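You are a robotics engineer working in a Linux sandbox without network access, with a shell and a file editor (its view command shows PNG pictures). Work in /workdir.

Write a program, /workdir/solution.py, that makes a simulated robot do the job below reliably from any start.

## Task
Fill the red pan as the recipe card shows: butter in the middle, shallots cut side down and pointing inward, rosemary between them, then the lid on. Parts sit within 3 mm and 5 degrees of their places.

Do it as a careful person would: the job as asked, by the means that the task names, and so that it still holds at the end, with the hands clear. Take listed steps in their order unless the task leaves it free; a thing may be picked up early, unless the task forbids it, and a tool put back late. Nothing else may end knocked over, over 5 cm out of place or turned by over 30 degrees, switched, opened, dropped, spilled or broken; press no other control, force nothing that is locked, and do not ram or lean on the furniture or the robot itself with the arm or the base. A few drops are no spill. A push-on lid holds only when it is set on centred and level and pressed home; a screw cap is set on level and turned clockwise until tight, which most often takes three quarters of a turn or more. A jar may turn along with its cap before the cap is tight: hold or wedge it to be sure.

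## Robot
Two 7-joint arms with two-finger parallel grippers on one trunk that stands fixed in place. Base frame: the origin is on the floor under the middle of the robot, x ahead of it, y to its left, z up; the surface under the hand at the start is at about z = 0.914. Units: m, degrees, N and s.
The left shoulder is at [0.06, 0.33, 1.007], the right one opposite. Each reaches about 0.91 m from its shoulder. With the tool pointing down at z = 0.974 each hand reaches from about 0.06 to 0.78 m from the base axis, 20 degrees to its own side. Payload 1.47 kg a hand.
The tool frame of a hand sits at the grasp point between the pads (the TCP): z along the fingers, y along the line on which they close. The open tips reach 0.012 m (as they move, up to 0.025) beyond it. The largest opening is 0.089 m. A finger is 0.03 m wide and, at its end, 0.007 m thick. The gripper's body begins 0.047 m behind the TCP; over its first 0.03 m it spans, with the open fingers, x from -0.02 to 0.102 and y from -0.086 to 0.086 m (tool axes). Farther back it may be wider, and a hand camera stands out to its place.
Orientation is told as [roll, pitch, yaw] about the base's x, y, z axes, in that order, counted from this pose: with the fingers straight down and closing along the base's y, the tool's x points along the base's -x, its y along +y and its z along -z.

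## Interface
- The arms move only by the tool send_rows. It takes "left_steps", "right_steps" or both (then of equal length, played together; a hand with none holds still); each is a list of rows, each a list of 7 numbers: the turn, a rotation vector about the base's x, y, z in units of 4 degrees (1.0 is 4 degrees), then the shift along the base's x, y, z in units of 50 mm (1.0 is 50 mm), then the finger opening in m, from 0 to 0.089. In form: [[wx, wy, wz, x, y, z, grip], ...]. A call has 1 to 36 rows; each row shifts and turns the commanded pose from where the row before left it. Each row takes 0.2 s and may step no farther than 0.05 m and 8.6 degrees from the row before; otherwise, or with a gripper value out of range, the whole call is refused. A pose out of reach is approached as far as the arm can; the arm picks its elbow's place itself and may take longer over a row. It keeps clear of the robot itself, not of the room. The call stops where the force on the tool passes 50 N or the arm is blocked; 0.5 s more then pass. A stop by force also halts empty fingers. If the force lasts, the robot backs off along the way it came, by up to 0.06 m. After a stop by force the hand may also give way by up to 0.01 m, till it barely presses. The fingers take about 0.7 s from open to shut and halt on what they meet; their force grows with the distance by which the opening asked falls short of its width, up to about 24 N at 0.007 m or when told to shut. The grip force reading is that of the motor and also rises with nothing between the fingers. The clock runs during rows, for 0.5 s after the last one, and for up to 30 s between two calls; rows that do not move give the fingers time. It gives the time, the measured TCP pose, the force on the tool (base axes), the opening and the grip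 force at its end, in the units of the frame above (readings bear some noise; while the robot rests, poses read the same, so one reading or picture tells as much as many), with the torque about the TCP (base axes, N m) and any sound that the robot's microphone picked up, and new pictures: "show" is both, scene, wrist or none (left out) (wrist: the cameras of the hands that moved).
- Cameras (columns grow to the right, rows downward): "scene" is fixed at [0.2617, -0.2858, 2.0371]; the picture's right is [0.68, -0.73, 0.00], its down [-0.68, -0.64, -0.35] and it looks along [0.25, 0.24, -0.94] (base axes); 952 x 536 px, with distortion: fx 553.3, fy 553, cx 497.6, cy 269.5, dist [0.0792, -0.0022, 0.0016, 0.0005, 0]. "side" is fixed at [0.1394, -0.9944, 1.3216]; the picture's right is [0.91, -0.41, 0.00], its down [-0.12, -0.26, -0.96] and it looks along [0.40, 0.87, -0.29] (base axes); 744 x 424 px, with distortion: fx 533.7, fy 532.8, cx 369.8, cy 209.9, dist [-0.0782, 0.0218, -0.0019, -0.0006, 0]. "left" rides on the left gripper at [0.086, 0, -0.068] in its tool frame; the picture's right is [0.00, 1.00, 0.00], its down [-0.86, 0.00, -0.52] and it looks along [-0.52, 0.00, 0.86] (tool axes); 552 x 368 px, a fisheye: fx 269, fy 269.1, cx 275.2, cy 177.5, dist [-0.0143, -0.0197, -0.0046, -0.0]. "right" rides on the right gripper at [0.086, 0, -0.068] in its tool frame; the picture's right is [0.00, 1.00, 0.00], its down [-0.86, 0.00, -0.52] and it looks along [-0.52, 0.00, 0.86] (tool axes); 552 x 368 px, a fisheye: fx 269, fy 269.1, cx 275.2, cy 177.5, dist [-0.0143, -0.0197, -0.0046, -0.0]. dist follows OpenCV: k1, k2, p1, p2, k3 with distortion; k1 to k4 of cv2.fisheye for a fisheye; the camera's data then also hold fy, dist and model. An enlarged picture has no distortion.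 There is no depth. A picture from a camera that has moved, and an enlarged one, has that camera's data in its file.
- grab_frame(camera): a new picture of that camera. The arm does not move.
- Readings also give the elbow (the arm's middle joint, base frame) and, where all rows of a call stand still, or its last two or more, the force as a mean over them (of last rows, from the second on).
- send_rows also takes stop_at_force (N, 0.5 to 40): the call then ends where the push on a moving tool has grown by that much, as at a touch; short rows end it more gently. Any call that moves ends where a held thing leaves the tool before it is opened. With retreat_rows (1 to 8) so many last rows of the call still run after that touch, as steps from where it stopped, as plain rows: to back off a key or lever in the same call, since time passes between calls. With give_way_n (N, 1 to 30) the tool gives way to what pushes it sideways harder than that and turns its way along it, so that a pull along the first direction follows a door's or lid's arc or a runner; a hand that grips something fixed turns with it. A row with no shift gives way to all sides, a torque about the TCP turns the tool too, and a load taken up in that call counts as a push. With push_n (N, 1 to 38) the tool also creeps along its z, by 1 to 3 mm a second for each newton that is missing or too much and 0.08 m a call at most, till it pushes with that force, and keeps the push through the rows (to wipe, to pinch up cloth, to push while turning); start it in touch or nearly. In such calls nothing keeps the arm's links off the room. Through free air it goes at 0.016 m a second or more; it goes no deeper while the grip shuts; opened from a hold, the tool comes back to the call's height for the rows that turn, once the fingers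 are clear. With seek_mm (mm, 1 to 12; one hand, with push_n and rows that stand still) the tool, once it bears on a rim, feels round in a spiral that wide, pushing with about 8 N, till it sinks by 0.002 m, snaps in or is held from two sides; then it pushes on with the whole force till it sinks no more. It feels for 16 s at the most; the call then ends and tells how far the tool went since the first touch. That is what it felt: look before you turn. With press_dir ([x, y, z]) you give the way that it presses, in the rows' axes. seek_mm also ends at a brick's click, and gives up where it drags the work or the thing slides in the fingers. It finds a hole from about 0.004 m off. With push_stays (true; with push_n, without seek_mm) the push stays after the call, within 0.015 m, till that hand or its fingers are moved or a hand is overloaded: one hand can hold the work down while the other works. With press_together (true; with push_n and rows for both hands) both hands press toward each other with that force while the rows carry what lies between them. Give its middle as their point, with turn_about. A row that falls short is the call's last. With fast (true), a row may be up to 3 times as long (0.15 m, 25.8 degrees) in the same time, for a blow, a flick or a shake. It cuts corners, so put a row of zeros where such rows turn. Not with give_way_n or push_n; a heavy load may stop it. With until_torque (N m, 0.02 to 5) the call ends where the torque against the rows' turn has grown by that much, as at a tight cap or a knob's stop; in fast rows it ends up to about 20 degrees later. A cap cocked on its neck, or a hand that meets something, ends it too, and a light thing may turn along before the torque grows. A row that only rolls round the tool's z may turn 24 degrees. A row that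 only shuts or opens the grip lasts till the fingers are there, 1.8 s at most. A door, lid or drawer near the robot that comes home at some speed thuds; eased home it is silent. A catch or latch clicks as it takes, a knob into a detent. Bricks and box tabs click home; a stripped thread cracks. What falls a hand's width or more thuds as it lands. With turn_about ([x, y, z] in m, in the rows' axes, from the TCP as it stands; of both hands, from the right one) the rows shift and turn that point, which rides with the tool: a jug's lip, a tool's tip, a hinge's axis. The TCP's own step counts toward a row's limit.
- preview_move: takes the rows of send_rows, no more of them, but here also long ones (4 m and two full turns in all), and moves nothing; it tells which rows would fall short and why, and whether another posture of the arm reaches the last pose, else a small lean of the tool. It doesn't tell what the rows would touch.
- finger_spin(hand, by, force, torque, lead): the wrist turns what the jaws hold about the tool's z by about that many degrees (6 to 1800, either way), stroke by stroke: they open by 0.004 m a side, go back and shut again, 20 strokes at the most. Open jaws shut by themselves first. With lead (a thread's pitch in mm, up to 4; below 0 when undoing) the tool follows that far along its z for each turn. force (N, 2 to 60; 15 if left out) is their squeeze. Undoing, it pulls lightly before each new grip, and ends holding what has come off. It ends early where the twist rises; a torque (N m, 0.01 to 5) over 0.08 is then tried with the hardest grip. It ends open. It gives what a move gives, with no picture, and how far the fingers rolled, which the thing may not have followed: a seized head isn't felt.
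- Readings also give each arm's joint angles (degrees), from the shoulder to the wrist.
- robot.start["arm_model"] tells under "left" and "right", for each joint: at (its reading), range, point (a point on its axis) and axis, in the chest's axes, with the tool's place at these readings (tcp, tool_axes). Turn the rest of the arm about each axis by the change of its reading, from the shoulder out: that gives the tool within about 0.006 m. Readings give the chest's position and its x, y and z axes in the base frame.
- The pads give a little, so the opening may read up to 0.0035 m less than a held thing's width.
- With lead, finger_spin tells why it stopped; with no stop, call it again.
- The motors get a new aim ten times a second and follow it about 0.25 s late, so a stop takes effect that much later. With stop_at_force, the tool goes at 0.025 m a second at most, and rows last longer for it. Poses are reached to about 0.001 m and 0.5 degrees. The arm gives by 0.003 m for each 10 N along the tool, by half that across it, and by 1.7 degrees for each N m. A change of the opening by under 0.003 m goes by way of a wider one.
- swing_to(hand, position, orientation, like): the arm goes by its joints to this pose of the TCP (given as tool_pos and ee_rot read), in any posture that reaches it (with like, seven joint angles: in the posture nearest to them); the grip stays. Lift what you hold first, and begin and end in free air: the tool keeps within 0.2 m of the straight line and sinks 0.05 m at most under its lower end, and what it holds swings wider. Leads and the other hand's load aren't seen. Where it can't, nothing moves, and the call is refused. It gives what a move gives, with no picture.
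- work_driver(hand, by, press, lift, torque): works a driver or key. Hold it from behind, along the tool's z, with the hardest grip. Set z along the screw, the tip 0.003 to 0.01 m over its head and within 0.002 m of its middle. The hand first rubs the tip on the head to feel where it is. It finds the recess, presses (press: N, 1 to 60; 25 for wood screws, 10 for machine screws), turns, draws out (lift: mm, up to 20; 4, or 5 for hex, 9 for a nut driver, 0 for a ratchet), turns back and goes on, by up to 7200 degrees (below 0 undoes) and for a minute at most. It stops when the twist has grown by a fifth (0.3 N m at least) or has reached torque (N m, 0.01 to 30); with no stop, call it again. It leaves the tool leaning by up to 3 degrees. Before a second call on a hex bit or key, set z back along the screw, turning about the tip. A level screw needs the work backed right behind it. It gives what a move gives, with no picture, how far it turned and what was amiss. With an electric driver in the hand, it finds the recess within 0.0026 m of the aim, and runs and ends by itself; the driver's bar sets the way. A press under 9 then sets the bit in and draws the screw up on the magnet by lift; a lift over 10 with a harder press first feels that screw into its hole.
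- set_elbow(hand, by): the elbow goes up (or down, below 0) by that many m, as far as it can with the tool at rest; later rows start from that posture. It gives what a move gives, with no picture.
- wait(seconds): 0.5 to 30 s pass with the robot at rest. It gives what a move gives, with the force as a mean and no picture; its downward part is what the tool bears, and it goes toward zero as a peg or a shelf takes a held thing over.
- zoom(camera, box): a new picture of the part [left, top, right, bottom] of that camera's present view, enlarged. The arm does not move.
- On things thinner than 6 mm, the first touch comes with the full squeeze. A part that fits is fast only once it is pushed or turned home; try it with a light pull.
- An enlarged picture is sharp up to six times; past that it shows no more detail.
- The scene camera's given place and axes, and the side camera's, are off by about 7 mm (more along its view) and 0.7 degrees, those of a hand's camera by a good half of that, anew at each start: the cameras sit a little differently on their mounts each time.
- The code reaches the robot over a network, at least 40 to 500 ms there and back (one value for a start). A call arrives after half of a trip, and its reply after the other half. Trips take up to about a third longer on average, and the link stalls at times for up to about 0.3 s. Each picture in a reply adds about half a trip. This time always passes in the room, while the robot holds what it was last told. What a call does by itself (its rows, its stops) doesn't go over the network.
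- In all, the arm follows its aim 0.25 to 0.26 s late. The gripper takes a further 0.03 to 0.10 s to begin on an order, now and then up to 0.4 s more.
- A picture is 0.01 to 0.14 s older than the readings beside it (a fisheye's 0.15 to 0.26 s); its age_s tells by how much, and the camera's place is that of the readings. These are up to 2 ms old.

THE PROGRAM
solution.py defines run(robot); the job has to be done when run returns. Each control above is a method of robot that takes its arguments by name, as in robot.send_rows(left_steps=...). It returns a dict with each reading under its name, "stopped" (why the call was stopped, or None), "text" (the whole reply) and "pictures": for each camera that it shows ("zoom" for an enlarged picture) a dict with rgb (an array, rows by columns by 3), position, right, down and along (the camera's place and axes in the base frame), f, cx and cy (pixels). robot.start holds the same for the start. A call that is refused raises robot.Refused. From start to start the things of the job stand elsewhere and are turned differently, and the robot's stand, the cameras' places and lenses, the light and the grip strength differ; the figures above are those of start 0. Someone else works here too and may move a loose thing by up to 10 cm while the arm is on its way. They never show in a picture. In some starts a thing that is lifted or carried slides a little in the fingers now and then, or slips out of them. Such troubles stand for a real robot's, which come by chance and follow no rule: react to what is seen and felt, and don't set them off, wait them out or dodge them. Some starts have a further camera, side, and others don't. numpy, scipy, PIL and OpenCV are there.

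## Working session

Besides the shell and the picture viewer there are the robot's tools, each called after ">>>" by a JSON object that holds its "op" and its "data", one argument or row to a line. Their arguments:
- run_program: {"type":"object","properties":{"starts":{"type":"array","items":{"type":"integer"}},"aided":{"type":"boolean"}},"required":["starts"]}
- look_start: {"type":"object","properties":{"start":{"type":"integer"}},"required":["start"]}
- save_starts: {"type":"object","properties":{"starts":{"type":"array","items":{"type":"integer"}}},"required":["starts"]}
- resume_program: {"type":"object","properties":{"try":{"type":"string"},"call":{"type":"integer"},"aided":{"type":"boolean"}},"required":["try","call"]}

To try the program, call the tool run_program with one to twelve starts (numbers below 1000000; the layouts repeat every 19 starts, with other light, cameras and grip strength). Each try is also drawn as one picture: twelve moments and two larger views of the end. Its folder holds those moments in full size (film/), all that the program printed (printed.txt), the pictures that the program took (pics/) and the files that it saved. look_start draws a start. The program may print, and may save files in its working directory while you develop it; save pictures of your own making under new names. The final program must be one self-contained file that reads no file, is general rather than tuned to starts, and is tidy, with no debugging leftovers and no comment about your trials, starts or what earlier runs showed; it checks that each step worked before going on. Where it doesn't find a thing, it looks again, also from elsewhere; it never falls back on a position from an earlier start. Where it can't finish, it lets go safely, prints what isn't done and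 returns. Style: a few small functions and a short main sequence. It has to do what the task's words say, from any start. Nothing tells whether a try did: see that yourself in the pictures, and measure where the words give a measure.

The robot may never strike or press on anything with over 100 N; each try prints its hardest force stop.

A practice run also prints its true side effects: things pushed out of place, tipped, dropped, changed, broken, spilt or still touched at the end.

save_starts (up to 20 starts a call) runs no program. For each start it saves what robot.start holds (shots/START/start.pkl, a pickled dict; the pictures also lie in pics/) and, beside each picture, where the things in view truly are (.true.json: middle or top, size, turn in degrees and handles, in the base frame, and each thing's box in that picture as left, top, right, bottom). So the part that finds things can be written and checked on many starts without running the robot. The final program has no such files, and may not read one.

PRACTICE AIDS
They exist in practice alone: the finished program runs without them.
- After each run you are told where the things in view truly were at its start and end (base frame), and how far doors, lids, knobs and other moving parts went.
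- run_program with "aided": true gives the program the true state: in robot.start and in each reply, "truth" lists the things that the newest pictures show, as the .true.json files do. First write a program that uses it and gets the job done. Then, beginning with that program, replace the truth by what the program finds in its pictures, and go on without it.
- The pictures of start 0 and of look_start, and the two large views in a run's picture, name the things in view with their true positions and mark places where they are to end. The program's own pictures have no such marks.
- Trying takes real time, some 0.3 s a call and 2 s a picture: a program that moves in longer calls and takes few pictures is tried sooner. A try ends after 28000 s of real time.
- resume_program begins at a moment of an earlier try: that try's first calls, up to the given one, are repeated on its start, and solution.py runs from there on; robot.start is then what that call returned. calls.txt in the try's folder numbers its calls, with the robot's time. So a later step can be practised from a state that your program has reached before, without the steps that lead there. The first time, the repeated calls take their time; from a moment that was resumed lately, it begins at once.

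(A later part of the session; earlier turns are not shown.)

```bash
cd /workdir; cat dev/p3_see.py
```

```text
# ------------------------------------------------------------------ things

def revolved(xs, radii, sweep=360, height=1.0, base=0.0):
    """Points on a body of revolution about x, from its profile in mm."""
    x = np.union1d(xs, np.arange(xs[0], xs[-1], 3.0))
    ring = np.roll(heading(np.arange(0, sweep + 1, 7.5 if sweep < 360 else 15)), 1, -1) * [0, 1, height]
    points = np.interp(x, xs, radii)[:, None, None] * ring + x[:, None, None] * [1, 0, 0] + base * UP
    return points.reshape(-1, 3) / 1000


def block(size, rounding):
    """Points on a box with rounded edges, from its size in mm."""
    core = np.array(size) / 2 - rounding
    marks = [np.r_[-half - rounding, np.linspace(-half, half, 7), half + rounding] for half in core]
    points = np.array([p for p in itertools.product(*marks) if (np.abs(p) > core).any()])
    outward = points - np.clip(points, -core, core)
    return (points - outward + rounding * outward / np.linalg.norm(outward, axis=1)[:, None]) / 1000


SHALLOT = revolved([-26.7, -26, -24, -21, -17, -12, -7, -2, 3, 8, 13, 18, 26.7],
                   [0, 5.7, 9.3, 12.3, 14.5, 16.2, 16.7, 16.4, 15.5, 13.8, 11.4, 8, 1.2], 180, 1.13, -9.5)
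BODY = {"butter": block((28, 28, 17), 1.5), "shallot": SHALLOT, "rosemary": revolved([-36, 36], [8, 8])}
LOOKS = {**BODY, "board": block((230, 280, 12), 2),
         "knob": np.roll(revolved([-7, -6, 6, 7], [16, 17, 17, 16]), -1, 1),
         "rosemary": revolved([-26, -19, -10, 15, 28, 33], [1, 6, 6.8, 6.3, 4.7, 1.5])}
AREA = {"butter": 1050e-6, "shallot": 1400e-6, "rosemary": 680e-6, "board": 0.065}
BOARD_TOP, PAN_FLOOR, PAN_RIM, HANDLE_MIDDLE, KNOB_MIDDLE = COUNTER + np.array([12, 5, 50, 35, 45]) / 1000
PART_MIDDLE = COUNTER + 0.016
RIM_RADIUS = 0.1161
BOARD_HALF = np.array([0.115, 0.14])


# -------------------------------------------------------------- perception

def coloured(view, points, kind):
    """Where a top view shows the colour of this kind of thing."""
    rgb = blur(view.colours(points), 1)
    light = rgb.mean(-1)
    r, g, b = np.moveaxis(rgb, -1, 0) / (light + 0.03)
    return view.sees(points) & {
        "butter": (2 * g - r - b > 0.21) & (g - r < 0.03) & (r - b > 0.25) & (light > 0.5),
        "shallot": b - g + 0.3 * np.minimum(r - g, 0.3) > 0.15,
        "shaded shallot": (r + b - 2 * g > 0.22) & (r - g < 0.8),
        "rosemary": (g - np.maximum(r, b) > 0.07) & (light < 1.6),
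        "board": (g - b > 0.15) & (r - g > 0.1) & (r - g < 1.3 * (g - b)),
        "enamel": (abs(r - b) < 0.33) & (light > 1.15),
        "red": (r - g > 0.35) & (abs(g - b) < 0.2 * (r - g)),
    }[kind]


def disc(diameter):
    return cv2.getStructuringElement(cv2.MORPH_ELLIPSE, (int(diameter) | 1,) * 2)


def patches(view, points, kind):
    """The patches in a top view that may be of this kind, as (flat pose, outline)."""
    step = gap(points[0, 0], points[0, 1])
    mask = np.uint8(coloured(view, points, kind))
    if kind == "rosemary":
        mask = cv2.morphologyEx(cv2.morphologyEx(mask, cv2.MORPH_OPEN, disc(0.001 / step)),
                                cv2.MORPH_CLOSE, disc(0.004 / step))
    mask = cv2.morphologyEx(mask, cv2.MORPH_OPEN, disc(0.003 / step))
    if kind == "shallot":
        mask = cv2.dilate(mask, disc(0.016 / step)) & coloured(view, points, "shaded shallot")
        mask = cv2.morphologyEx(mask, cv2.MORPH_OPEN, disc(0.003 / step))
    inner = cv2.erode(np.uint8(view.sees(points)), disc(5), borderValue=0) > 0
    for contour in cv2.findContours(mask, cv2.RETR_EXTERNAL, cv2.CHAIN_APPROX_NONE)[0]:
        share = cv2.contourArea(contour) * step ** 2 / AREA[kind]
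        if not 0.3 < share < 4:
            continue
        inside = points[cv2.drawContours(0 * mask, [contour], 0, 1, -1) > 0]
        axis = np.linalg.eigh(np.cov(inside.T))[1][:, -1]
        x, y = contour[::max(1, len(contour) // 120), 0].T
        for piece in np.array_split(inside[np.argsort(inside @ axis)], max(1, int(share + 0.35))):
            axis = np.linalg.eigh(np.cov(piece.T))[1][:, -1]
            yield Pose.flat(piece.mean(0), bearing(axis)), points[y, x][inner[y, x]]


def off_silhouette(points, eye, outline):
    """How far (mm) each point of an outline lies outside a convex body seen from the eye."""
    shadow = (eye + (points - eye) * (outline[0, 2] - eye[2]) / (points[:, 2:] - eye[2]))[:, :2] * 1000
    hull = shadow[cv2.convexHull(np.float32(shadow), returnPoints=False)[:, 0]]
    normals = heading(bearing(np.roll(hull, -1, 0) - hull) - 90)[:, :2]
    return (outline[:, :2] * 1000 @ normals.T - (hull * normals).sum(1)).max(1)


def fit_silhouettes(kind, outlines, pose, free, scales=(3, 0.5)):
    """The pose whose silhouettes follow the (eye, outline) pairs, and the share of them that it misses."""
    def nudged(values):
        step = np.zeros(6)
        step[free] = values
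        return pose.nudged(step)

    def misfit(values):
        points = nudged(values).out(LOOKS[kind])
        return np.concatenate([off_silhouette(points, *pair) for pair in outlines] + [0.02 * values]) / rough

    values, rough = np.zeros(len(free)), 2 if kind == "rosemary" else 1
    for scale in scales:
        values = least_squares(misfit, values, loss="cauchy", f_scale=scale, max_nfev=25, xtol=1e-3,
                               jac=lambda v: approx_fprime(v, misfit, 0.02)).x
    return nudged(values), np.mean(1 - np.exp(-misfit(values) ** 2))


def needle_lean(view, pose):
    """Above 0 if a sprig's needles fan out toward the +x of the pose, below 0 if the other way."""
    points = grid(pose, (0.024, 0.007), 0.00025)
    across, along = np.gradient(np.log(blur(view.colours(points).mean(-1), 1) + 0.1))
    return -(along * across * np.sign(pose.into(points)[..., 1])).sum() / (along ** 2 + across ** 2).sum()


def upright(kind, pose):
    """The most upright of the poses in which a part looks the same."""
    if kind == "rosemary":
        x = pose.R[:, 0]
        y = heading(pose.yaw + 90)
        return Pose(pose.p, np.array([x, y, np.cross(x, y)]).T)
    if kind == "butter" and pose.tilt > 90:
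        return Pose(pose.p, pose.R @ turn([180, 0, 0]))
    return pose


def measure_part(kind, views, near, ground):
    """The pose of the part that the close-ups show near a point; ground gives the height under it."""
    points = grid(Pose(at_height(near, PART_MIDDLE)), 0.075, 0.0003)
    outlines, guesses = [], []
    for view in views:
        found = [patch for patch in patches(view, points, kind) if len(patch[1]) > 20]
        if not found:
            raise Trouble(f"no {kind} is in view where it was expected")
        guess, outline = min(found, key=lambda patch: gap(patch[0].p, near))
        guesses.append(guess)
        outlines.append((view.pose.p, outline[gap(outline, guess.p) < 0.04]))
    middle, yaw = np.mean([guess.p for guess in guesses], 0), guesses[0].yaw
    starts = {"butter": itertools.product((0, 45, 90, 135), (0, -45, 45, 90)),
              "shallot": itertools.product((0, 180), (0, -25, 25)), "rosemary": ((0, 0), (180, 0))}[kind]
    fits = [fit_silhouettes(kind, outlines, Pose(middle, turn((yaw + spin) * UP) @ turn([roll, 0, 0])), range(6))
            for spin, roll in starts]
    if kind == "rosemary":
        fits = [fit for fit in fits if sum(needle_lean(view, upright(kind, fit[0])) for view in views) > 0] or fits
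    pose, missed = min(fits, key=lambda fit: fit[1])
    pose = upright(kind, pose)
    lying = Pose.flat(at_height(pose.p, ground(pose.p) - BODY[kind][:, 2].min()), pose.yaw)
    lying, missed_lying = fit_silhouettes(kind, outlines, lying, [0, 1, 5])
    body = lying.out(BODY[kind])
    if missed_lying < missed + 0.12 and np.mean(body[:, 2] < ground(body) - 0.002) < 0.03:
        pose, missed = lying, missed_lying
    if missed > 0.45:
        raise Trouble(f"the pictures of the {kind} do not agree")
    return pose


def sightings(views, middle, kind):
    """Where at least two of the views show a part of this kind, as rough poses, the surest first."""
    points = grid(Pose(at_height(middle, PART_MIDDLE)), 0.5, 0.001)
    poses = [pose for view in views for pose, _ in patches(view, points, kind)]
    while poses:
        spots = np.array([pose.p for pose in poses])
        distances = gap(spots[:, None], spots)
        best = (distances < 0.014).sum(1).argmax()
        if (distances[best] < 0.014).sum() < 2:
            return
        yield Pose(spots[distances[best] < 0.014].mean(0), poses[best].R)
        poses = list(itertools.compress(poses, distances[best] > 0.028))


def vote(views, points, opinion):
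    """The mean of the views' opinions on each point; steep views count more."""
    rays = np.array([view.pose.p - points for view in views])
    weights = np.array([view.sees(points) for view in views]) * rays[..., 2] ** 2 / (rays ** 2).sum(-1)
    return np.float32((weights * [opinion(view) for view in views]).sum(0) / (weights.sum(0) + 0.4))


def colour_vote(views, points, kind):
    return vote(views, points, lambda view: coloured(view, points, kind))


def mean_over(image, region):
    return cv2.filter2D(image, -1, np.float32(region / region.sum()), borderType=cv2.BORDER_CONSTANT)


def ring(inner, outer, step):
    radius = gap(grid(Pose([0, 0, 0]), outer, step), 0)
    return (radius >= inner) & (radius <= outer)


def best_spot(points, score):
    return points.reshape(-1, 3)[score.argmax()], score.max()


def spot_pan(views, middle, half):
    """The rough centre of the pan: pale enamel with red around it."""
    points = grid(Pose(at_height(middle, PAN_RIM - 0.01)), half, 0.003)
    red = np.maximum(colour_vote(views, points, "red"), colour_vote(views, points + 0.01 * UP, "red"))
    enamel = mean_over(colour_vote(views, points, "enamel") - red, ring(0, 0.105, 0.003))
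    return best_spot(points, np.maximum(enamel, 0) ** 2 * mean_over(cv2.dilate(red, disc(5)), ring(0.112, 0.13, 0.003)))


def spot_board(views, middle, half):
    """The rough pose of the board: a wooden rectangle of its size with none around it."""
    points = grid(Pose(at_height(middle, BOARD_TOP)), half, 0.004)
    wood, found = colour_vote(views, points, "board"), []
    for yaw in range(0, 180, 6):
        beyond = (abs(grid(Pose.flat([0, 0, 0], -yaw), 0.24, 0.004))[..., :2] - BOARD_HALF).max(-1)
        spot, score = best_spot(points, mean_over(wood, beyond < 0) - 2 * mean_over(wood, abs(beyond - 0.025) < 0.015))
        found.append((Pose.flat(spot - 0.006 * UP, yaw), score))
    return max(found, key=lambda pair: pair[1])


def spot_knob(views, near, step):
    """The lid's knob within 5 cm of a point: a dark patch of its shape with brighter ground on every side."""
    def contrast(view):
        light = np.clip(view.colours(points).mean(-1), 0.4, 1.1)
        beyond = off_silhouette(LOOKS["knob"] + near, view.pose.p, around.reshape(-1, 3)).reshape(sector.shape)
        band = np.sign(beyond) * (abs(beyond) < 3)
        rises = [mean_over(light, (sector == n) & (band > 0)) - mean_over(light, (sector == n) & (band < 0))
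                 for n in range(6)]
        return np.min(rises, 0) + np.mean(rises, 0) - np.maximum(mean_over(light, beyond < 0) - 0.7, 0)

    points, around = grid(Pose(near), 0.08, step), grid(Pose(near), 0.03, step)
    sector = (bearing(around - near) + 180) // 60 % 6
    views = [view for view in views if view.sees(points[::10, ::10]).any()]
    if not views:
        return near, 0
    return best_spot(points, vote(views, points, contrast) * (abs(points - near).max(-1) < 0.052))


def measure_board(views, board):
    points = grid(Pose(at_height(board.p, BOARD_TOP)), 0.3, 0.001)
    outlines = [(view.pose.p, outline) for view in views
                for pose, outline in patches(view, points, "board") if gap(pose.p, board.p) < 0.15]
    if not outlines:
        raise Trouble("the board is not in view")
    return fit_silhouettes("board", outlines, board, [0, 1, 5], (10, 2, 0.5))[0]


def redness(view, points):
    rgb = view.colours(points)
    return (rgb[..., 0] - rgb[..., 1]) / (rgb.mean(-1) + 0.03)


def rim_points(views, centre, reach):
    """Where, going out from the centre, the pan's pale inside turns into its red rim."""
    radii = RIM_RADIUS + np.arange(-reach, reach, 0.0002)
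    points = at_height(centre, PAN_RIM) + heading(np.arange(0, 360, 2.0))[:, None] * radii[:, None]
    found = []
    for view in views:
        rise = np.gradient(blur(redness(view, points), 2), axis=1)
        rows = np.flatnonzero(view.sees(points).all(1) & (rise.max(1) > 0.012))
        found.append(points[rows, rise[rows].argmax(1)])
    return np.concatenate(found)


def measure_rim(views, centre):
    """The centre of the pan's rim."""
    def misfit(xy):
        return (gap(rim, np.append(xy, 0)) - RIM_RADIUS) * 1000

    for reach, scale in ((0.03, 5), (0.005, 0.4)):
        rim = rim_points(views, centre, reach)
        if len(rim) < 60:
            raise Trouble("the pan's rim is not in view")
        centre = at_height(least_squares(misfit, centre[:2], loss="cauchy", f_scale=scale).x, PAN_RIM)
    if np.median(abs(misfit(centre[:2]))) > 0.8:
        raise Trouble("the pan's rim is not clearly in view")
    return centre


def measure_pan(views, centre):
    """The pose of the pan's floor, with x along the handle."""
    centre = at_height(measure_rim(views, centre), HANDLE_MIDDLE)
    angles = np.arange(0, 360, 0.5)
    points = centre + heading(angles)[:, None] * np.arange(0.15, 0.25, 0.002)[:, None]
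    pose = Pose.flat(centre, angles[blur(colour_vote(views, points, "red"), 6).mean(1).argmax()])
    points = grid(pose.moved(0.2 * pose.R[:, 0]), (0.05, 0.025), 0.0005)
    turns = []
    for view in views:
        red = np.clip(redness(view, points) - 0.2, 0, 0.4) * view.sees(points).all(0)
        columns = red.sum(0) > 10
        turns.append((red * bearing(pose.into(points))).sum(0)[columns] / red.sum(0)[columns])
    turns = np.concatenate(turns)
    if len(turns) < 100:
        raise Trouble("the pan's handle is not in view")
    return Pose.flat(at_height(centre, PAN_FLOOR), pose.yaw + turns.mean())


def balanced(picture):
    """A view of an uncalibrated camera, with its colours set by the grey things at counter height."""
    points = grid(Pose([0.5, 0, COUNTER]), (0.3, 0.5), 0.005)
    view = View(picture)
    colours = blur(view.colours(points), 2)[view.sees(points)]
    grey = colours[(np.ptp(colours, axis=1) < 0.3 * colours.mean(1)) & (colours.mean(1) > 25)]
    return View(picture, white=np.median(grey, 0) if len(grey) > 100 else 90)
```

```bash
cd /workdir; cat dev/p4_plan.py
```

```text
# ---------------------------------------------------------------- planning

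SPINS = {"butter": {0: 0, 90: 0}, "shallot": {0: 0, 15: 6, -15: 6, 30: 16, -30: 16, 45: 30, -45: 30},
         "rosemary": {0: 0, 15: 12, -15: 12, 30: 24, -30: 24, 90: 25}}
WAIST = {"butter": np.zeros(3), "shallot": np.array([-0.006, 0, -0.003]), "rosemary": np.zeros(3)}
NEAT = 13


def resting(kind, point, yaw):
    """The pose of a part that lies flat on this point."""
    return Pose.flat(point - BODY[kind][:, 2].min() * UP, yaw)


def relief(ground, parts, middle):
    """A function that gives the height of what stands under points near the middle, with a small margin."""
    points = grid(Pose(middle), 0.2, 0.001)
    heights = np.float32(ground(points))
    for part in parts:
        body = part.pose.out(BODY[part.kind])
        cells = np.int32(np.round((body - points[0, 0])[:, :2] * 1000))
        np.maximum(heights, cv2.fillConvexPoly(0 * heights, cv2.convexHull(cells), body[:, 2].max()), out=heights)
    heights = cv2.dilate(heights, np.ones((3, 3)))

    def under(where):
        x, y = np.clip(np.round((where - points[0, 0])[:, :2] * 1000), 0, len(heights) - 1).astype(int).T
        return heights[y, x]
    return under


@functools.lru_cache(None)
def gripper_points(width, room):
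    """Points (tool frame) on what the gripper sweeps as it shuts on this width from so much room a side."""
    fingers = [(x, side * (width / 2 + share * (room + 0.007 + 0.47 * back)), tip_length(width) - back)
               for x in np.linspace(-0.015, 0.015, 7) for side in (-1, 1) for share in (0, 0.5, 1)
               for back in (0, 0.004, 0.009, 0.015, 0.022, 0.03, 0.045, 0.06)]
    body = itertools.product(np.linspace(-0.02, 0.102, 13), np.linspace(-0.086, 0.086, 17), [-0.047])
    wrist = itertools.product((-0.05, 0.102), np.linspace(-0.06, 0.06, 9), (-0.08, -0.11, -0.15))
    return np.array([*fingers, *body, *wrist])


def pad_losses(body, offset, tips):
    """The middle and width of a body between the fingers, and by what share the pads miss its widest point."""
    between = body[abs(body[:, 0] - offset) < 0.015]
    low, high = between[:, 1].min(), between[:, 1].max()
    touched = (abs(body[:, 0] - offset) < 0.0135) & (body[:, 2] < tips[:, None] - 0.0035)
    reach = np.array([np.where(touched, side * body[:, 1], -1).max(1) for side in (-1, 1)])
    full = np.array([-body[:, 1].min(), body[:, 1].max()])
    return (low + high) / 2, round(high - low, 3), (2 * (full[:, None] - reach) / full.sum()).max(0)


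@functools.lru_cache(None)
def grasps(kind):
    """The ways to hold a part: tool poses in its frame, with their widths, finger room and costs."""
    found, base = [], BODY[kind][:, 2].min()
    lifts = np.array([0.0015, 0.003, 0.005, 0.0075, 0.011])
    pitches = (0, 10, -10, 20, -20, 30, -30, 45, -45, 60, -60)
    for (spin, penalty), flip, pitch, roll in itertools.product(SPINS[kind].items(), (0, 180), pitches,
                                                                (0, 8, -8, 16, -16)):
        axes = turn((spin + flip) * UP) @ turn([0, pitch, 0]) @ turn([roll, 0, 0]) @ FINGERS_DOWN
        body, up = BODY[kind] @ axes, axes[2]
        for offset in (0, 0.006, -0.006, 0.012, -0.012, 0.019, -0.019):
            x, half = WAIST[kind] @ axes[:, 0] + offset, np.ptp(body[:, 1]) / 2
            lowest = up[0] * x - abs(up[0]) * 0.015 + up[1] * (body[:, 1].max() - half) - abs(up[1]) * (half + 0.012)
            tips = (base + lifts - lowest) / up[2]
            y, width, losses = pad_losses(body, x, tips)
            cost = penalty + 0.5 * abs(pitch) + 1.6 * abs(roll) + 1000 * abs(offset) + 120 * losses + 1200 * lifts
            found += [(axes @ [x, y, tips[n] - tip_length(width)], axes, width, room, cost[n] + extra)
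                      for n in np.flatnonzero(losses < 0.17) for room, extra in ((0.006, 0), (0.003, 8))]
    positions, axes, *others = map(np.array, zip(*found))
    return Pose(positions, axes), *others


class Move:
    """How one hand takes a part from the tool pose pick to the tool pose place, where it lies at goal."""

    def __init__(self, hand, pick, place, goal, width, room):
        self.hand, self.pick, self.place, self.goal = hand, pick, place, goal
        self.width, self.opening = width, min(width + 2 * room, WIDE_OPEN)
        slight = np.linalg.norm(place.p - pick.p) < 0.01 and np.linalg.norm(turn_of(place.R @ pick.R.T)) < 15
        level = place.p[2] + 0.006 if slight else PAN_RIM + 0.052
        self.over_pick, self.over_place = hand.raised(pick, level), hand.raised(place, level)


def plan_move(cell, hand, part, goals, limit=np.inf):
    """The best way for a hand to lay a part on one of the (pose, cost) goals, or None."""
    def clear(pose, under, n):
        points = pose[n].out(gripper_points(widths[n], rooms[n]))
        return (points[:, 2] - under(points)).min() > 0.0008

    tools, widths, rooms, costs = grasps(part.kind)
    others, goal = [other for other in cell.parts if other is not part], goals[0][0]
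    at_pick, at_place = (relief(cell.ground, others, point) for point in (part.pose.p, goal.p))
    if (at_place(goal.out(BODY[part.kind])) > cell.ground(goal.p) + 0.002).any():
        return None
    picks = [part.pose @ tools] + [part.pose @ Pose([0, 0, 0], turn([180, 0, 0])) @ tools] * (part.kind == "butter")
    places = [goal @ tools for goal, _ in goals]
    totals = np.where(costs < costs.min() + limit, costs, np.inf) + np.array(
        [[hand.strain(pick) + cell.penalty(pick)] for pick in picks]) + np.array(
        [hand.strain(place) + cost for place, (_, cost) in zip(places, goals)])
    free_pick = functools.lru_cache(None)(lambda i, n: clear(picks[i], at_pick, n))
    refused = []
    for i, j, n in zip(*np.unravel_index(np.argsort(totals, None)[:np.isfinite(totals).sum()], totals.shape)):
        if free_pick(i, n) and clear(places[j], at_place, n) and (i, j, *tools.R[n, 0]) not in refused:
            pick, place = picks[i][n], places[j][n]
            move = Move(hand, pick, place, goals[j][0], widths[n], rooms[n])
            if hand.can_follow([hand.raised(pick, TRAVEL_HEIGHT), pick, move.over_pick, move.over_place, place]):
                return move
            refused.append((i, j, *tools.R[n, 0]))
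            if len(refused) > 20:
                break
    return None


def staging_goals(cell, part, goal):
    """Poses on a free spot of the board, in reach of both hands, from which a part can go on to the goal."""
    spots = grid(Pose(at_height(cell.board.p, BOARD_TOP), cell.board.R), (0.075, 0.1), 0.005).reshape(-1, 3)
    margins = [hand.spare_reach(Pose(spots + 0.055 * UP, FINGERS_DOWN)) for hand in cell.hands]
    margins += [gap(spots, other.pose.p) - 0.075 for other in cell.parts if other is not part]
    spot = spots[(np.minimum(np.min(margins, 0), 0.02) - 0.02 * gap(spots, cell.board.p)).argmax()]
    yaw = goal.yaw + bearing(spot - cell.cook.shoulder) - bearing(goal.p - cell.cook.shoulder)
    return [(resting(part.kind, spot, yaw + change), 0.05 * abs(change)) for change in range(-135, 136, 45)]


def plan_nudge(cell, hand, part):
    """Two poses of the shut gripper, just over the board, between which it pushes a part off the board's edge."""
    local = cell.board.into(part.pose.p)[:2]
    beyond = np.append(local - np.clip(local, -BOARD_HALF, BOARD_HALF), 0)
    if not 0 < np.linalg.norm(beyond) < 0.04:
        return None
    outward, points = heading(bearing(cell.board.R @ beyond)), gripper_points(0.004, 0)
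    behind = ((part.pose.out(BODY[part.kind]) - part.pose.p) @ outward).min()
    start = at_height(part.pose.out(WAIST[part.kind] / 2), BOARD_TOP + 0.0015) + (behind - 0.013) * outward
    twist = wrap(bearing(outward) + 90 - bearing(start - hand.shoulder), 180)
    under = relief(cell.ground, [other for other in cell.parts if other is not part], start)
    for lean in range(0, 46, 5):
        axes = hand.leaning(start, lean, twist).R
        depths = points @ axes[2]
        first = Pose(start - axes @ points[depths < depths.min() + 0.0002].mean(0), axes)
        poses, placed = (first, first.moved(0.022 * outward)), first.out(points)
        if all(np.isfinite(hand.strain(pose)) for pose in poses) and (placed[:, 2] > under(placed)).all():
            return poses
    return None
```

```bash
cd /workdir; cat dev/p5_job.py; cat dev/dbg.py
```

```text
# ------------------------------------------------------ what is known so far

class Slot:
    """A place on the recipe card: angles count from the handle, about the middle of the pan's floor."""

    def __init__(self, kind, radius, angle, facing):
        self.kind, self.pose = kind, resting(kind, radius * heading(angle), angle + facing)


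SEVENTH = 360 / 7
RECIPE = [Slot("butter", 0, 0, 0),
          *(Slot("shallot", 0.0664, n * SEVENTH, 180) for n in (3, -3, 1, -1, 0)),
          *(Slot("rosemary", 0.0637, n * SEVENTH, 0) for n in (2, -2))]
PERIOD = {"butter": 90, "shallot": 360, "rosemary": 360}


class Part:
    """A part as last seen; slot is set once it has been seen to lie in its place."""

    def __init__(self, kind, pose):
        self.kind, self.pose, self.slot, self.staged = kind, pose, None, False


class Cell:
    """The two hands and what they have seen of the counter."""

    def __init__(self, robot):
        self.robot, self.hands = robot, [Hand(robot, "left"), Hand(robot, "right")]
        self.pan = self.board = self.cook = self.helper = None
        self.parts, self.doubts, self.failed_picks, self.surveys, self.fresh = [], [], [], 0, False

    def use(self, hand):
        """The hand, with the other one out of its way."""
        self.hands[hand is self.hands[0]].park()
        return hand

    def ground(self, points):
        """The height of the counter, the board or the pan under each point."""
        local = self.pan.into(points)
        radius = gap(local, 0)
        handle = (abs(local[..., 0] - 0.19) < 0.076) & (abs(local[..., 1]) < 0.014)
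        on_board = (abs(self.board.into(points)[..., :2]) < BOARD_HALF).all(-1)
        return np.select([radius < 0.121, handle, on_board],
                         [np.interp(radius, [0.106, 0.115], [PAN_FLOOR, PAN_RIM]), PAN_RIM, BOARD_TOP], COUNTER)

    def penalty(self, picks):
        """An extra cost for tool poses like those that have failed."""
        return sum(25 * ((gap(picks.p, failed.p) < 0.01) & (abs(picks.R[..., 1] @ failed.R[:, 1]) > 0.98))
                   for failed in self.failed_picks)

    def loose_near(self, point, radius, but):
        near = [part for part in self.parts if part is not but and not part.slot and gap(part.pose.p, point) < radius]
        return sorted(near, key=lambda part: gap(part.pose.p, point))

    def part_for(self, slot):
        """The part that is in the slot, or else the handiest one of its kind."""
        def remoteness(part):
            return gap(part.pose.p, goal) + 0.15 * sum(gap(part.pose.p, doubt) < 0.03 for doubt in self.doubts)

        goal = self.pan.out(slot.pose.p)
        parts = [part for part in self.parts if part.kind == slot.kind and part.slot in (None, slot)]
        if not parts:
            raise Trouble(f"no free {slot.kind} is in view")
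        return min(parts, key=lambda part: (part.slot is None, remoteness(part)))


def overview(cell):
    """Find the pan and the board roughly, and give the work in the pan to the hand nearer to it."""
    for hand in cell.hands:
        hand.park()
    pictures = [cell.robot.grab_frame(camera=name)["pictures"][name] for name in cell.robot.start["pictures"]]
    views = [balanced(picture) for picture in pictures + list(cell.robot.start["pictures"].values())]
    cell.pan = Pose(spot_pan(views, [0.55, 0], (0.4, 0.6))[0])
    cell.board = spot_board(views, [0.55, 0], (0.4, 0.6))[0]
    cell.cook, cell.helper = sorted(cell.hands, key=lambda hand: gap(hand.shoulder, cell.pan.p)
                                    - gap(hand.shoulder, cell.board.p))


def survey(cell):
    """Look over the counter with both hands: measure the board and the pan, and find the loose parts."""
    if cell.pan is None:
        overview(cell)
    shift = 0.07 * heading(140.0 * cell.surveys) * (cell.surveys > 0)
    cell.surveys += 1
    over_board = cell.use(cell.helper).sweep(cell.board.p + shift)
    cell.board = measure_board(over_board, spot_board(over_board, cell.board.p, 0.35)[0])
    over_pan = cell.use(cell.cook).sweep(cell.pan.p)
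    cell.pan = measure_pan(over_pan, spot_pan(over_pan, cell.pan.p, 0.3)[0])
    cell.parts = [part for part in cell.parts if part.slot]
    for part in cell.parts:
        part.pose = cell.pan @ part.slot.pose
    for kind in BODY:
        placed = [part for part in cell.parts if part.kind == kind]
        loose = [pose for pose in sightings(over_board + over_pan, (cell.board.p + cell.pan.p) / 2, kind)
                 if all(gap(pose.p, part.pose.p) > 0.025 for part in placed)]
        cell.parts += [Part(kind, pose) for pose in loose[:sum(slot.kind == kind for slot in RECIPE) - len(placed)]]
    cell.fresh = True


def inspect(cell, part):
    """Measure a part and its loose neighbours from close by."""
    near = part.pose.p
    upright_there = Pose(near + 0.04 * UP, FINGERS_DOWN)
    hand = max(cell.hands, key=lambda hand: min(hand.spare_reach(upright_there), 0) + 0.001 * (hand is cell.cook))
    doubts = sum(gap(near, doubt) < 0.03 for doubt in cell.doubts)
    wholes, close_ups = cell.use(hand).look(near, (0, 45, -45)[doubts % 3])
    if gap(near, cell.pan.p) < RIM_RADIUS and gap(measure_rim(wholes, cell.pan.p), cell.pan.p) > 0.0015:
        raise Trouble("the pan has moved")
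    pose = measure_part(part.kind, close_ups, near, cell.ground)
    if gap(pose.p, near) > 0.03:
        raise Trouble(f"the {part.kind} is not where it was")
    part.pose = pose
    for other in cell.loose_near(pose.p, 0.08, part):
        with contextlib.suppress(Trouble):
            pose = measure_part(other.kind, wholes, other.pose.p, cell.ground)
            other.pose = pose if gap(pose.p, other.pose.p) < 0.02 else other.pose


# ---------------------------------------------------------------- handling

def take(hand, pick, width, opening):
    """Put the open fingers round a thing and squeeze it."""
    hover = pick.backed(0.03)
    hand.opening = opening
    hand.move(hand.raised(hover, max(TRAVEL_HEIGHT, hover.p[2] + 0.03)))
    if not hand.feel(hover, 0.005):
        hand.settle(hover)
        if not (hand.feel(pick.backed(0.004), 0.0025) or hand.feel(pick, 0.001)):
            hand.settle(pick)
        elif hand.distance(pick) < 0.003:
            hand.move(hand.pose.backed(0.001))
    if hand.distance(pick) > 0.004:
        raise Trouble("the fingers met something on their way down")
    for less in (0.005, 0.009, 0.013):
        hand.grip(width - less)
        if hand.reading("grip_force") > 7:
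            break
    if not hand.holding():
        raise Trouble("the fingers shut on nothing")


def set_down(hand, pose):
    """Lower what the hand holds until it touches down at about this tool pose."""
    for height, step in ((0.025, 0.005), (0.006, 0.0025)):
        if hand.pose.p[2] > pose.p[2] + height + 0.002 and hand.feel(pose.moved(height * UP), step):
            break
    else:
        hand.settle(pose.moved(0.006 * UP))
        hand.feel(pose.moved(-0.006 * UP), 0.001, force=2)
    if hand.distance(pose) > 0.014:
        raise Trouble("something is in the way" if hand.holding() else "it slipped from the fingers")


def carry(cell, part, move):
    """Make a planned move; if it goes wrong with the part in the hand, put the part back."""
    hand = cell.use(move.hand)
    try:
        take(hand, move.pick, move.width, move.opening)
        lifted = Pose(at_height(move.pick.p, min(move.pick.p[2] + 0.025, move.over_pick.p[2])), move.pick.R)
        hand.move(lifted, move.over_pick, move.over_place, step=(0.008, 0.02, 0.03))
        if not hand.holding():
            raise Trouble(f"the {part.kind} slipped from the fingers")
        set_down(hand, move.place)
        part.pose = move.goal
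    except Trouble:
        cell.failed_picks.append(move.pick)
        if hand.holding():
            hand.move(hand.raised(hand.pose, move.over_pick.p[2]), move.over_pick, step=0.02)
            set_down(hand, move.pick)
        raise
    finally:
        hand.let_go(move.opening)


def nudge(hand, part, first, last):
    """Push a part a little way with the shut fingers."""
    hand.opening = 0.004
    try:
        hand.move(hand.raised(first, TRAVEL_HEIGHT))
        if hand.feel(first.moved(0.008 * UP), 0.005) or hand.feel(first, 0.0015) and hand.distance(first) > 0.002:
            raise Trouble("the fingers met something on their way down")
        hand.feel(last, 0.002, force=5)
        part.pose = part.pose.moved((last.p - first.p) / 2)
    finally:
        hand.move(hand.pose.moved(0.02 * UP), hand.raised(hand.pose, TRAVEL_HEIGHT), step=0.02)


def set_aside(cell, part, goal):
    """Lay a part flat on a free spot of the board, or push it to where it can be held; false if neither can be."""
    goals = staging_goals(cell, part, goal)
    hands = sorted(cell.hands, key=lambda hand: gap(hand.shoulder, part.pose.p))
    for hand in hands:
        move = plan_move(cell, hand, part, goals)
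        if move:
            carry(cell, part, move)
            part.staged = True
            return True
    for hand in hands:
        poses = plan_nudge(cell, hand, part)
        if poses:
            nudge(cell.use(hand), part, *poses)
            return True
    return False


def advance(cell, part, goal):
    """Make one move that brings a part to its goal or makes that possible."""
    in_the_way = cell.loose_near(goal.p, 0.06, part)
    if not in_the_way:
        goals = [(Pose.flat(goal.p, goal.yaw + spin), 0) for spin in range(0, 360, PERIOD[part.kind])]
        move = part.pose.tilt < 1 and plan_move(cell, cell.cook, part, goals, np.inf if part.staged else NEAT)
        if move:
            return carry(cell, part, move)
        if set_aside(cell, part, goal):
            return
        in_the_way = cell.loose_near(part.pose.p, 0.08, part)
    for other in in_the_way:
        inspect(cell, other)
        if set_aside(cell, other, goal):
            return
    raise Trouble(f"there is no way to move the {part.kind}")


def misplacement(part, goal):
    """How far a part is from its goal, as a share of the 3 mm and 5 degrees allowed."""
    angle = np.hypot(wrap(part.pose.yaw - goal.yaw, PERIOD[part.kind]), part.pose.tilt)
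    return max(np.linalg.norm(part.pose.p - goal.p) / 0.003, angle / 5)


def fill(cell, slot, share):
    """Work until a part is seen in the slot within this share of what is allowed; true if it was there already."""
    part = None
    for attempt in range(14):
        try:
            if not cell.fresh:
                survey(cell)
            part, goal = part or cell.part_for(slot), cell.pan @ slot.pose
            part.slot = None
            inspect(cell, part)
            if misplacement(part, goal) < min(share + 0.07 * max(attempt - 2, 0), 0.8):
                part.slot = slot
                return attempt == 0
            advance(cell, part, goal)
        except Trouble as trouble:
            print(f"{slot.kind}: {trouble}; looking again")
            cell.doubts += [part.pose.p] if part else []
            part, cell.fresh = None, False
    raise Trouble(f"the {slot.kind} could not be put in its place")


# --------------------------------------------------------------------- lid

LID_RADIUS, KNOB_WIDTH, LID_RISE = 0.121, 0.034, 0.043


def measure_knob(hand, near):
    knob, score = spot_knob(hand.look(near)[1], near, 0.0005)
    if score < 0.2:
        raise Trouble("the lid's knob is not where it was expected")
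    return knob


def find_knob(cell, attempt):
    """The middle of the knob of the lid that lies on the counter."""
    hand = cell.use(cell.cook)
    views = hand.sweep(cell.pan.out(np.array([0.2 * (attempt % 2), 0, 0])))
    tiles = grid(Pose(at_height(cell.pan.p, KNOB_MIDDLE)), 0.4, 0.1).reshape(-1, 3)
    point, score = max((spot_knob(views, tile, 0.001) for tile in tiles if 0.19 < gap(tile, cell.pan.p) < 0.45),
                       key=lambda found: found[1])
    if score < 0.14:
        raise Trouble("the lid is not in view")
    return measure_knob(hand, point)


def clear_of_pan(cell, knob):
    """The nearest place of the knob from where the lid can rise past the pan and its handle."""
    for _ in range(5):
        along = np.clip(cell.pan.into(knob)[0], 0, 0.255)
        for point, reach in ((cell.pan.p, 0.128), (cell.pan.p + along * cell.pan.R[:, 0], 0.02)):
            knob = knob + max(LID_RADIUS + reach - gap(knob, point), 0) * heading(bearing(knob - point))
    return knob


def lid_path(cell, hand, knob):
    """The tool's poses that take the lid by its knob from where it lies to the pan."""
    seat = at_height(cell.pan.p, KNOB_MIDDLE + LID_RISE)
    free = clear_of_pan(cell, knob) + 0.004 * UP
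    high = PAN_RIM + KNOB_MIDDLE - COUNTER + 0.012
    points = [knob, knob + 0.004 * UP, free, at_height(free, high), at_height(seat, high), seat]
    for lean in range(0, 66, 5):
        path = [hand.leaning(point, lean).backed(tip_length(KNOB_WIDTH) - 0.012) for point in points]
        if all(hand.spare_reach(pose) > 0.002 for pose in path[:3] + path[4:]):
            return [hand.within_reach(pose) for pose in path]
    raise Trouble("the lid is out of reach")


def move_lid(cell, knob):
    hand = cell.cook
    pick, lifted, free, high, over, seat = lid_path(cell, hand, knob)
    try:
        take(hand, pick, KNOB_WIDTH, KNOB_WIDTH + 0.02)
        hand.grip(KNOB_WIDTH - 0.015)
        hand.move(lifted, free, high, over, step=(0.002, 0.005, 0.012, 0.015), rest=2)
        set_down(hand, seat)
    finally:
        hand.let_go(KNOB_WIDTH + 0.02, seat.p[2] + 0.06)


def put_lid_on(cell):
    for attempt in range(5):
        try:
            move_lid(cell, find_knob(cell, attempt))
            seat = at_height(cell.pan.p, KNOB_MIDDLE + LID_RISE)
            if gap(measure_knob(cell.cook, seat), seat) < 0.003:
                return
        except Trouble as trouble:
            print(f"lid: {trouble}; looking again")
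    raise Trouble("the lid could not be put on")


# --------------------------------------------------------------------- job

def run(robot):
    cell = Cell(robot)
    try:
        for slot in RECIPE:
            fill(cell, slot, 0.5)
        for _ in range(3):
            if all([fill(cell, slot, 0.7) for slot in RECIPE]):
                break
        put_lid_on(cell)
        print("Done: the pan is filled and its lid is on.")
    except (Trouble, robot.Refused) as trouble:
        missing = [slot.kind for slot in RECIPE if all(part.slot is not slot for part in cell.parts)]
        print(f"Stopped: {trouble}. Not in place: {', '.join(missing + ['lid'])}.")
    for hand in cell.hands:
        with contextlib.suppress(Trouble, robot.Refused):
            hand.park()


# ================================================================ development logging
import pickle as _pk, time as _tm, traceback as _tb
_F = open('log.txt', 'w'); _P = open('log.pkl', 'wb'); _S = dict(truth=[], t=0, n=0, cell=None, short=[])
def _log(*a):
    print('%6.1f #%d' % (_S['t'], _S['n']), *a, file=_F, flush=True)
def print(*a, _p=print, **k):
    if 'file' in k: return _p(*a, **k)
    _log('PRINT', *a); _p('%d' % _S['t'], *[str(x)[:110] for x in a])
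def _keep(tag, views, **k):
    vs = [dict(v.picture, rgb=cv2.imencode('.png', v.picture['rgb'], [cv2.IMWRITE_PNG_COMPRESSION, 1])[1]) for v in views]
    _pk.dump(dict(tag=tag, t=_S['t'], n=_S['n'], pics=vs, truth=_S['truth'], **k), _P); _P.flush()
def _r(x, n=1): return np.round(x, n).tolist()
def _truth(kind, p):
    ts = [t for t in _S['truth'] if kind in t['name']]
    return min(ts, key=lambda t: np.linalg.norm(np.array(t['centre']) - p)) if ts else None
def _cmp(kind, pose):
    t = _truth(kind, pose.p)
    return '' if not t else 'err %s yaw %.1f tilt %.0f/%d' % (_r((pose.p - t['centre']) * 1000), wrap(pose.yaw - t['yaw'], PERIOD.get(kind, 180)), pose.tilt, t['tilt'])
class _Robot:
    def __init__(s, r): s.r = r; s.start = r.start; s.Refused = r.Refused
    def __getattr__(s, name):
        def call(**k):
            try: out = getattr(s.r, name)(**k)
            except Exception as e:
                _log('EXC', name, e); raise
            _S['n'] += 1; _S['t'] = out.get('time_s', _S['t'])
            if name == 'grab_frame' and out.get('truth'): _S['truth'] = out['truth']
            if out.get('stopped'): _log('  stopped', name, out['stopped'][:150])
            if name == 'preview_move' and 'fall short' in out['text']: _log('  preview', out['text'][:300])
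            for line in out['text'].splitlines():
                if 'sound' in line.lower() or 'heard' in line.lower(): _log('  SOUND', line)
            return out
        return call
def _wrap(name, before=None, after=None, owner=None):
    f = getattr(owner, name) if owner else globals()[name]
    def g(*a, **k):
        if before: before(*a, **k)
        out = f(*a, **k)
        if after: after(out, *a, **k)
        return out
    setattr(owner, name, g) if owner else globals().__setitem__(name, g)
def _meta(h):
    c = _S['cell']
    return dict(hand=h.name, mount=(h.mount.p, h.mount.R), white=h.white, pan=(c.pan.p, c.pan.R), board=(c.board.p, c.board.R))
def _st(h): return '%s p%s tw%.0f lean%.0f j7 %.0f w%.1f g%.1f F%s' % (h.name, _r(h.pose.p, 4), h.twist(h.pose), 180 - h.pose.tilt, h.reading('joint angles')[6], h.reading('width') * 1000, h.reading('grip_force'), _r(h.reading('ft_force')))
def _err(h, pose): return 'd%s r%s' % (_r((h.pose.p - pose.p) * 1000), _r(turn_of(h.pose.R @ pose.R.T)))
_wrap('__init__', after=lambda o, s, r: _S.update(cell=s), owner=Cell)
_wrap('look', after=lambda o, h, p, *a: _keep('look', o[0] + o[1], point=p, kind=_S.get('kind'), **_meta(h)), owner=Hand)
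_wrap('sweep', after=lambda o, h, p: _keep('sweep', o, point=p, **_meta(h)), owner=Hand)
_wrap('overview', after=lambda o, c: _log('overview', _r(c.pan.p, 3), _r(c.board.p, 3), c.cook.name))
def _surveyed(o, c):
    t = _truth('enamel', c.pan.p)
    _log('survey pan', _r(c.pan.p, 4), _r(c.pan.yaw), t and (_r((c.pan.out(np.array([.0725, 0, .02])) - t['centre']) * 1000), t['yaw']), 'board', _cmp('bamboo', c.board), 'cpu %.0f' % _tm.process_time())
    for p in c.parts: _log('   ', p.kind, _r(p.pose.p, 3), bool(p.slot), _cmp(p.kind, p.pose))
_wrap('survey', after=_surveyed)
_wrap('inspect', before=lambda c, p: _S.update(kind=p.kind), after=lambda o, c, p: _log('inspect', p.kind, _r(p.pose.p, 4), _r(p.pose.yaw), 'tilt %.0f' % p.pose.tilt, _cmp(p.kind, p.pose)))
_wrap('measure_rim', after=lambda o, v, c: _log('  rim', _r((o - c)[:2] * 1000)))
def _mis(o, p, g):
    if gap(p.pose.p, g.p) < .03: _log('  OFF %s %.2f' % (p.kind, o), _r(g.into(p.pose.p) * 1000), _r(wrap(p.pose.yaw - g.yaw, PERIOD[p.kind])))
_wrap('misplacement', after=_mis)
def _carry(c, part, m):
    g = part.pose.R.T @ m.pick.R
    tag = m.hand.name[0].upper() + part.kind[0] + ('~' if gap(m.goal.p, c.pan.p) > .1 else '!' if gap(part.pose.p, m.goal.p) < .02 else '>')
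    _S['short'].append(tag)
    _log('CARRY', tag, 'lean %.0f/%.0f twist %.0f/%.0f spin %.0f pitch %.0f roll %.0f at %s w %.0f/%.0f' % (180 - m.pick.tilt, 180 - m.place.tilt, m.hand.twist(m.pick), m.hand.twist(m.place), wrap(bearing(g[:, 1]) - 90, 180), np.degrees(np.arcsin(g[2, 0])), np.degrees(np.arcsin(g[2, 1])), _r(part.pose.into(m.pick.out(UP * tip_length(m.width))) * 1000), m.width * 1000, m.opening * 1000), 'goal', _r(m.goal.p, 4), _r(m.goal.yaw))
_wrap('carry', before=_carry)
_wrap('nudge', before=lambda h, p, a, b: (_S['short'].append('N'), _log('NUDGE', _r(a.p, 4), _r(b.p, 4))), after=lambda o, h, p, a, b: _log('  nudged', _st(h)))
_wrap('take', after=lambda o, h, pick, *a: _log('  took', _st(h), _err(h, pick)))
_wrap('set_down', before=lambda h, pose: _log('  over', _st(h)), after=lambda o, h, pose: _log('  down', _st(h), _err(h, pose)))
_wrap('measure_knob', before=lambda h, n: _S.update(kind='knob'), after=lambda o, h, n: _log('knob', _r(o, 4), _truth('lid', o)))
_wrap('spot_knob', after=lambda o, v, n, step: o[1] > .1 and _log('  spot_knob', _r(o[0], 4), _r(o[1], 2), step))
_wrap('lid_path', after=lambda o, c, h, k: _log('LID', [_r(p.p, 3) for p in o], 'lean %.0f' % (180 - o[0].tilt)))
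_run = run
def run(robot):
    try: _run(_Robot(robot))
    except Exception:
        _log(_tb.format_exc()); print(_tb.format_exc()[-600:], file=__import__('sys').stdout)
    print('cpu %.0f' % _tm.process_time(), ' '.join(_S['short']))
```

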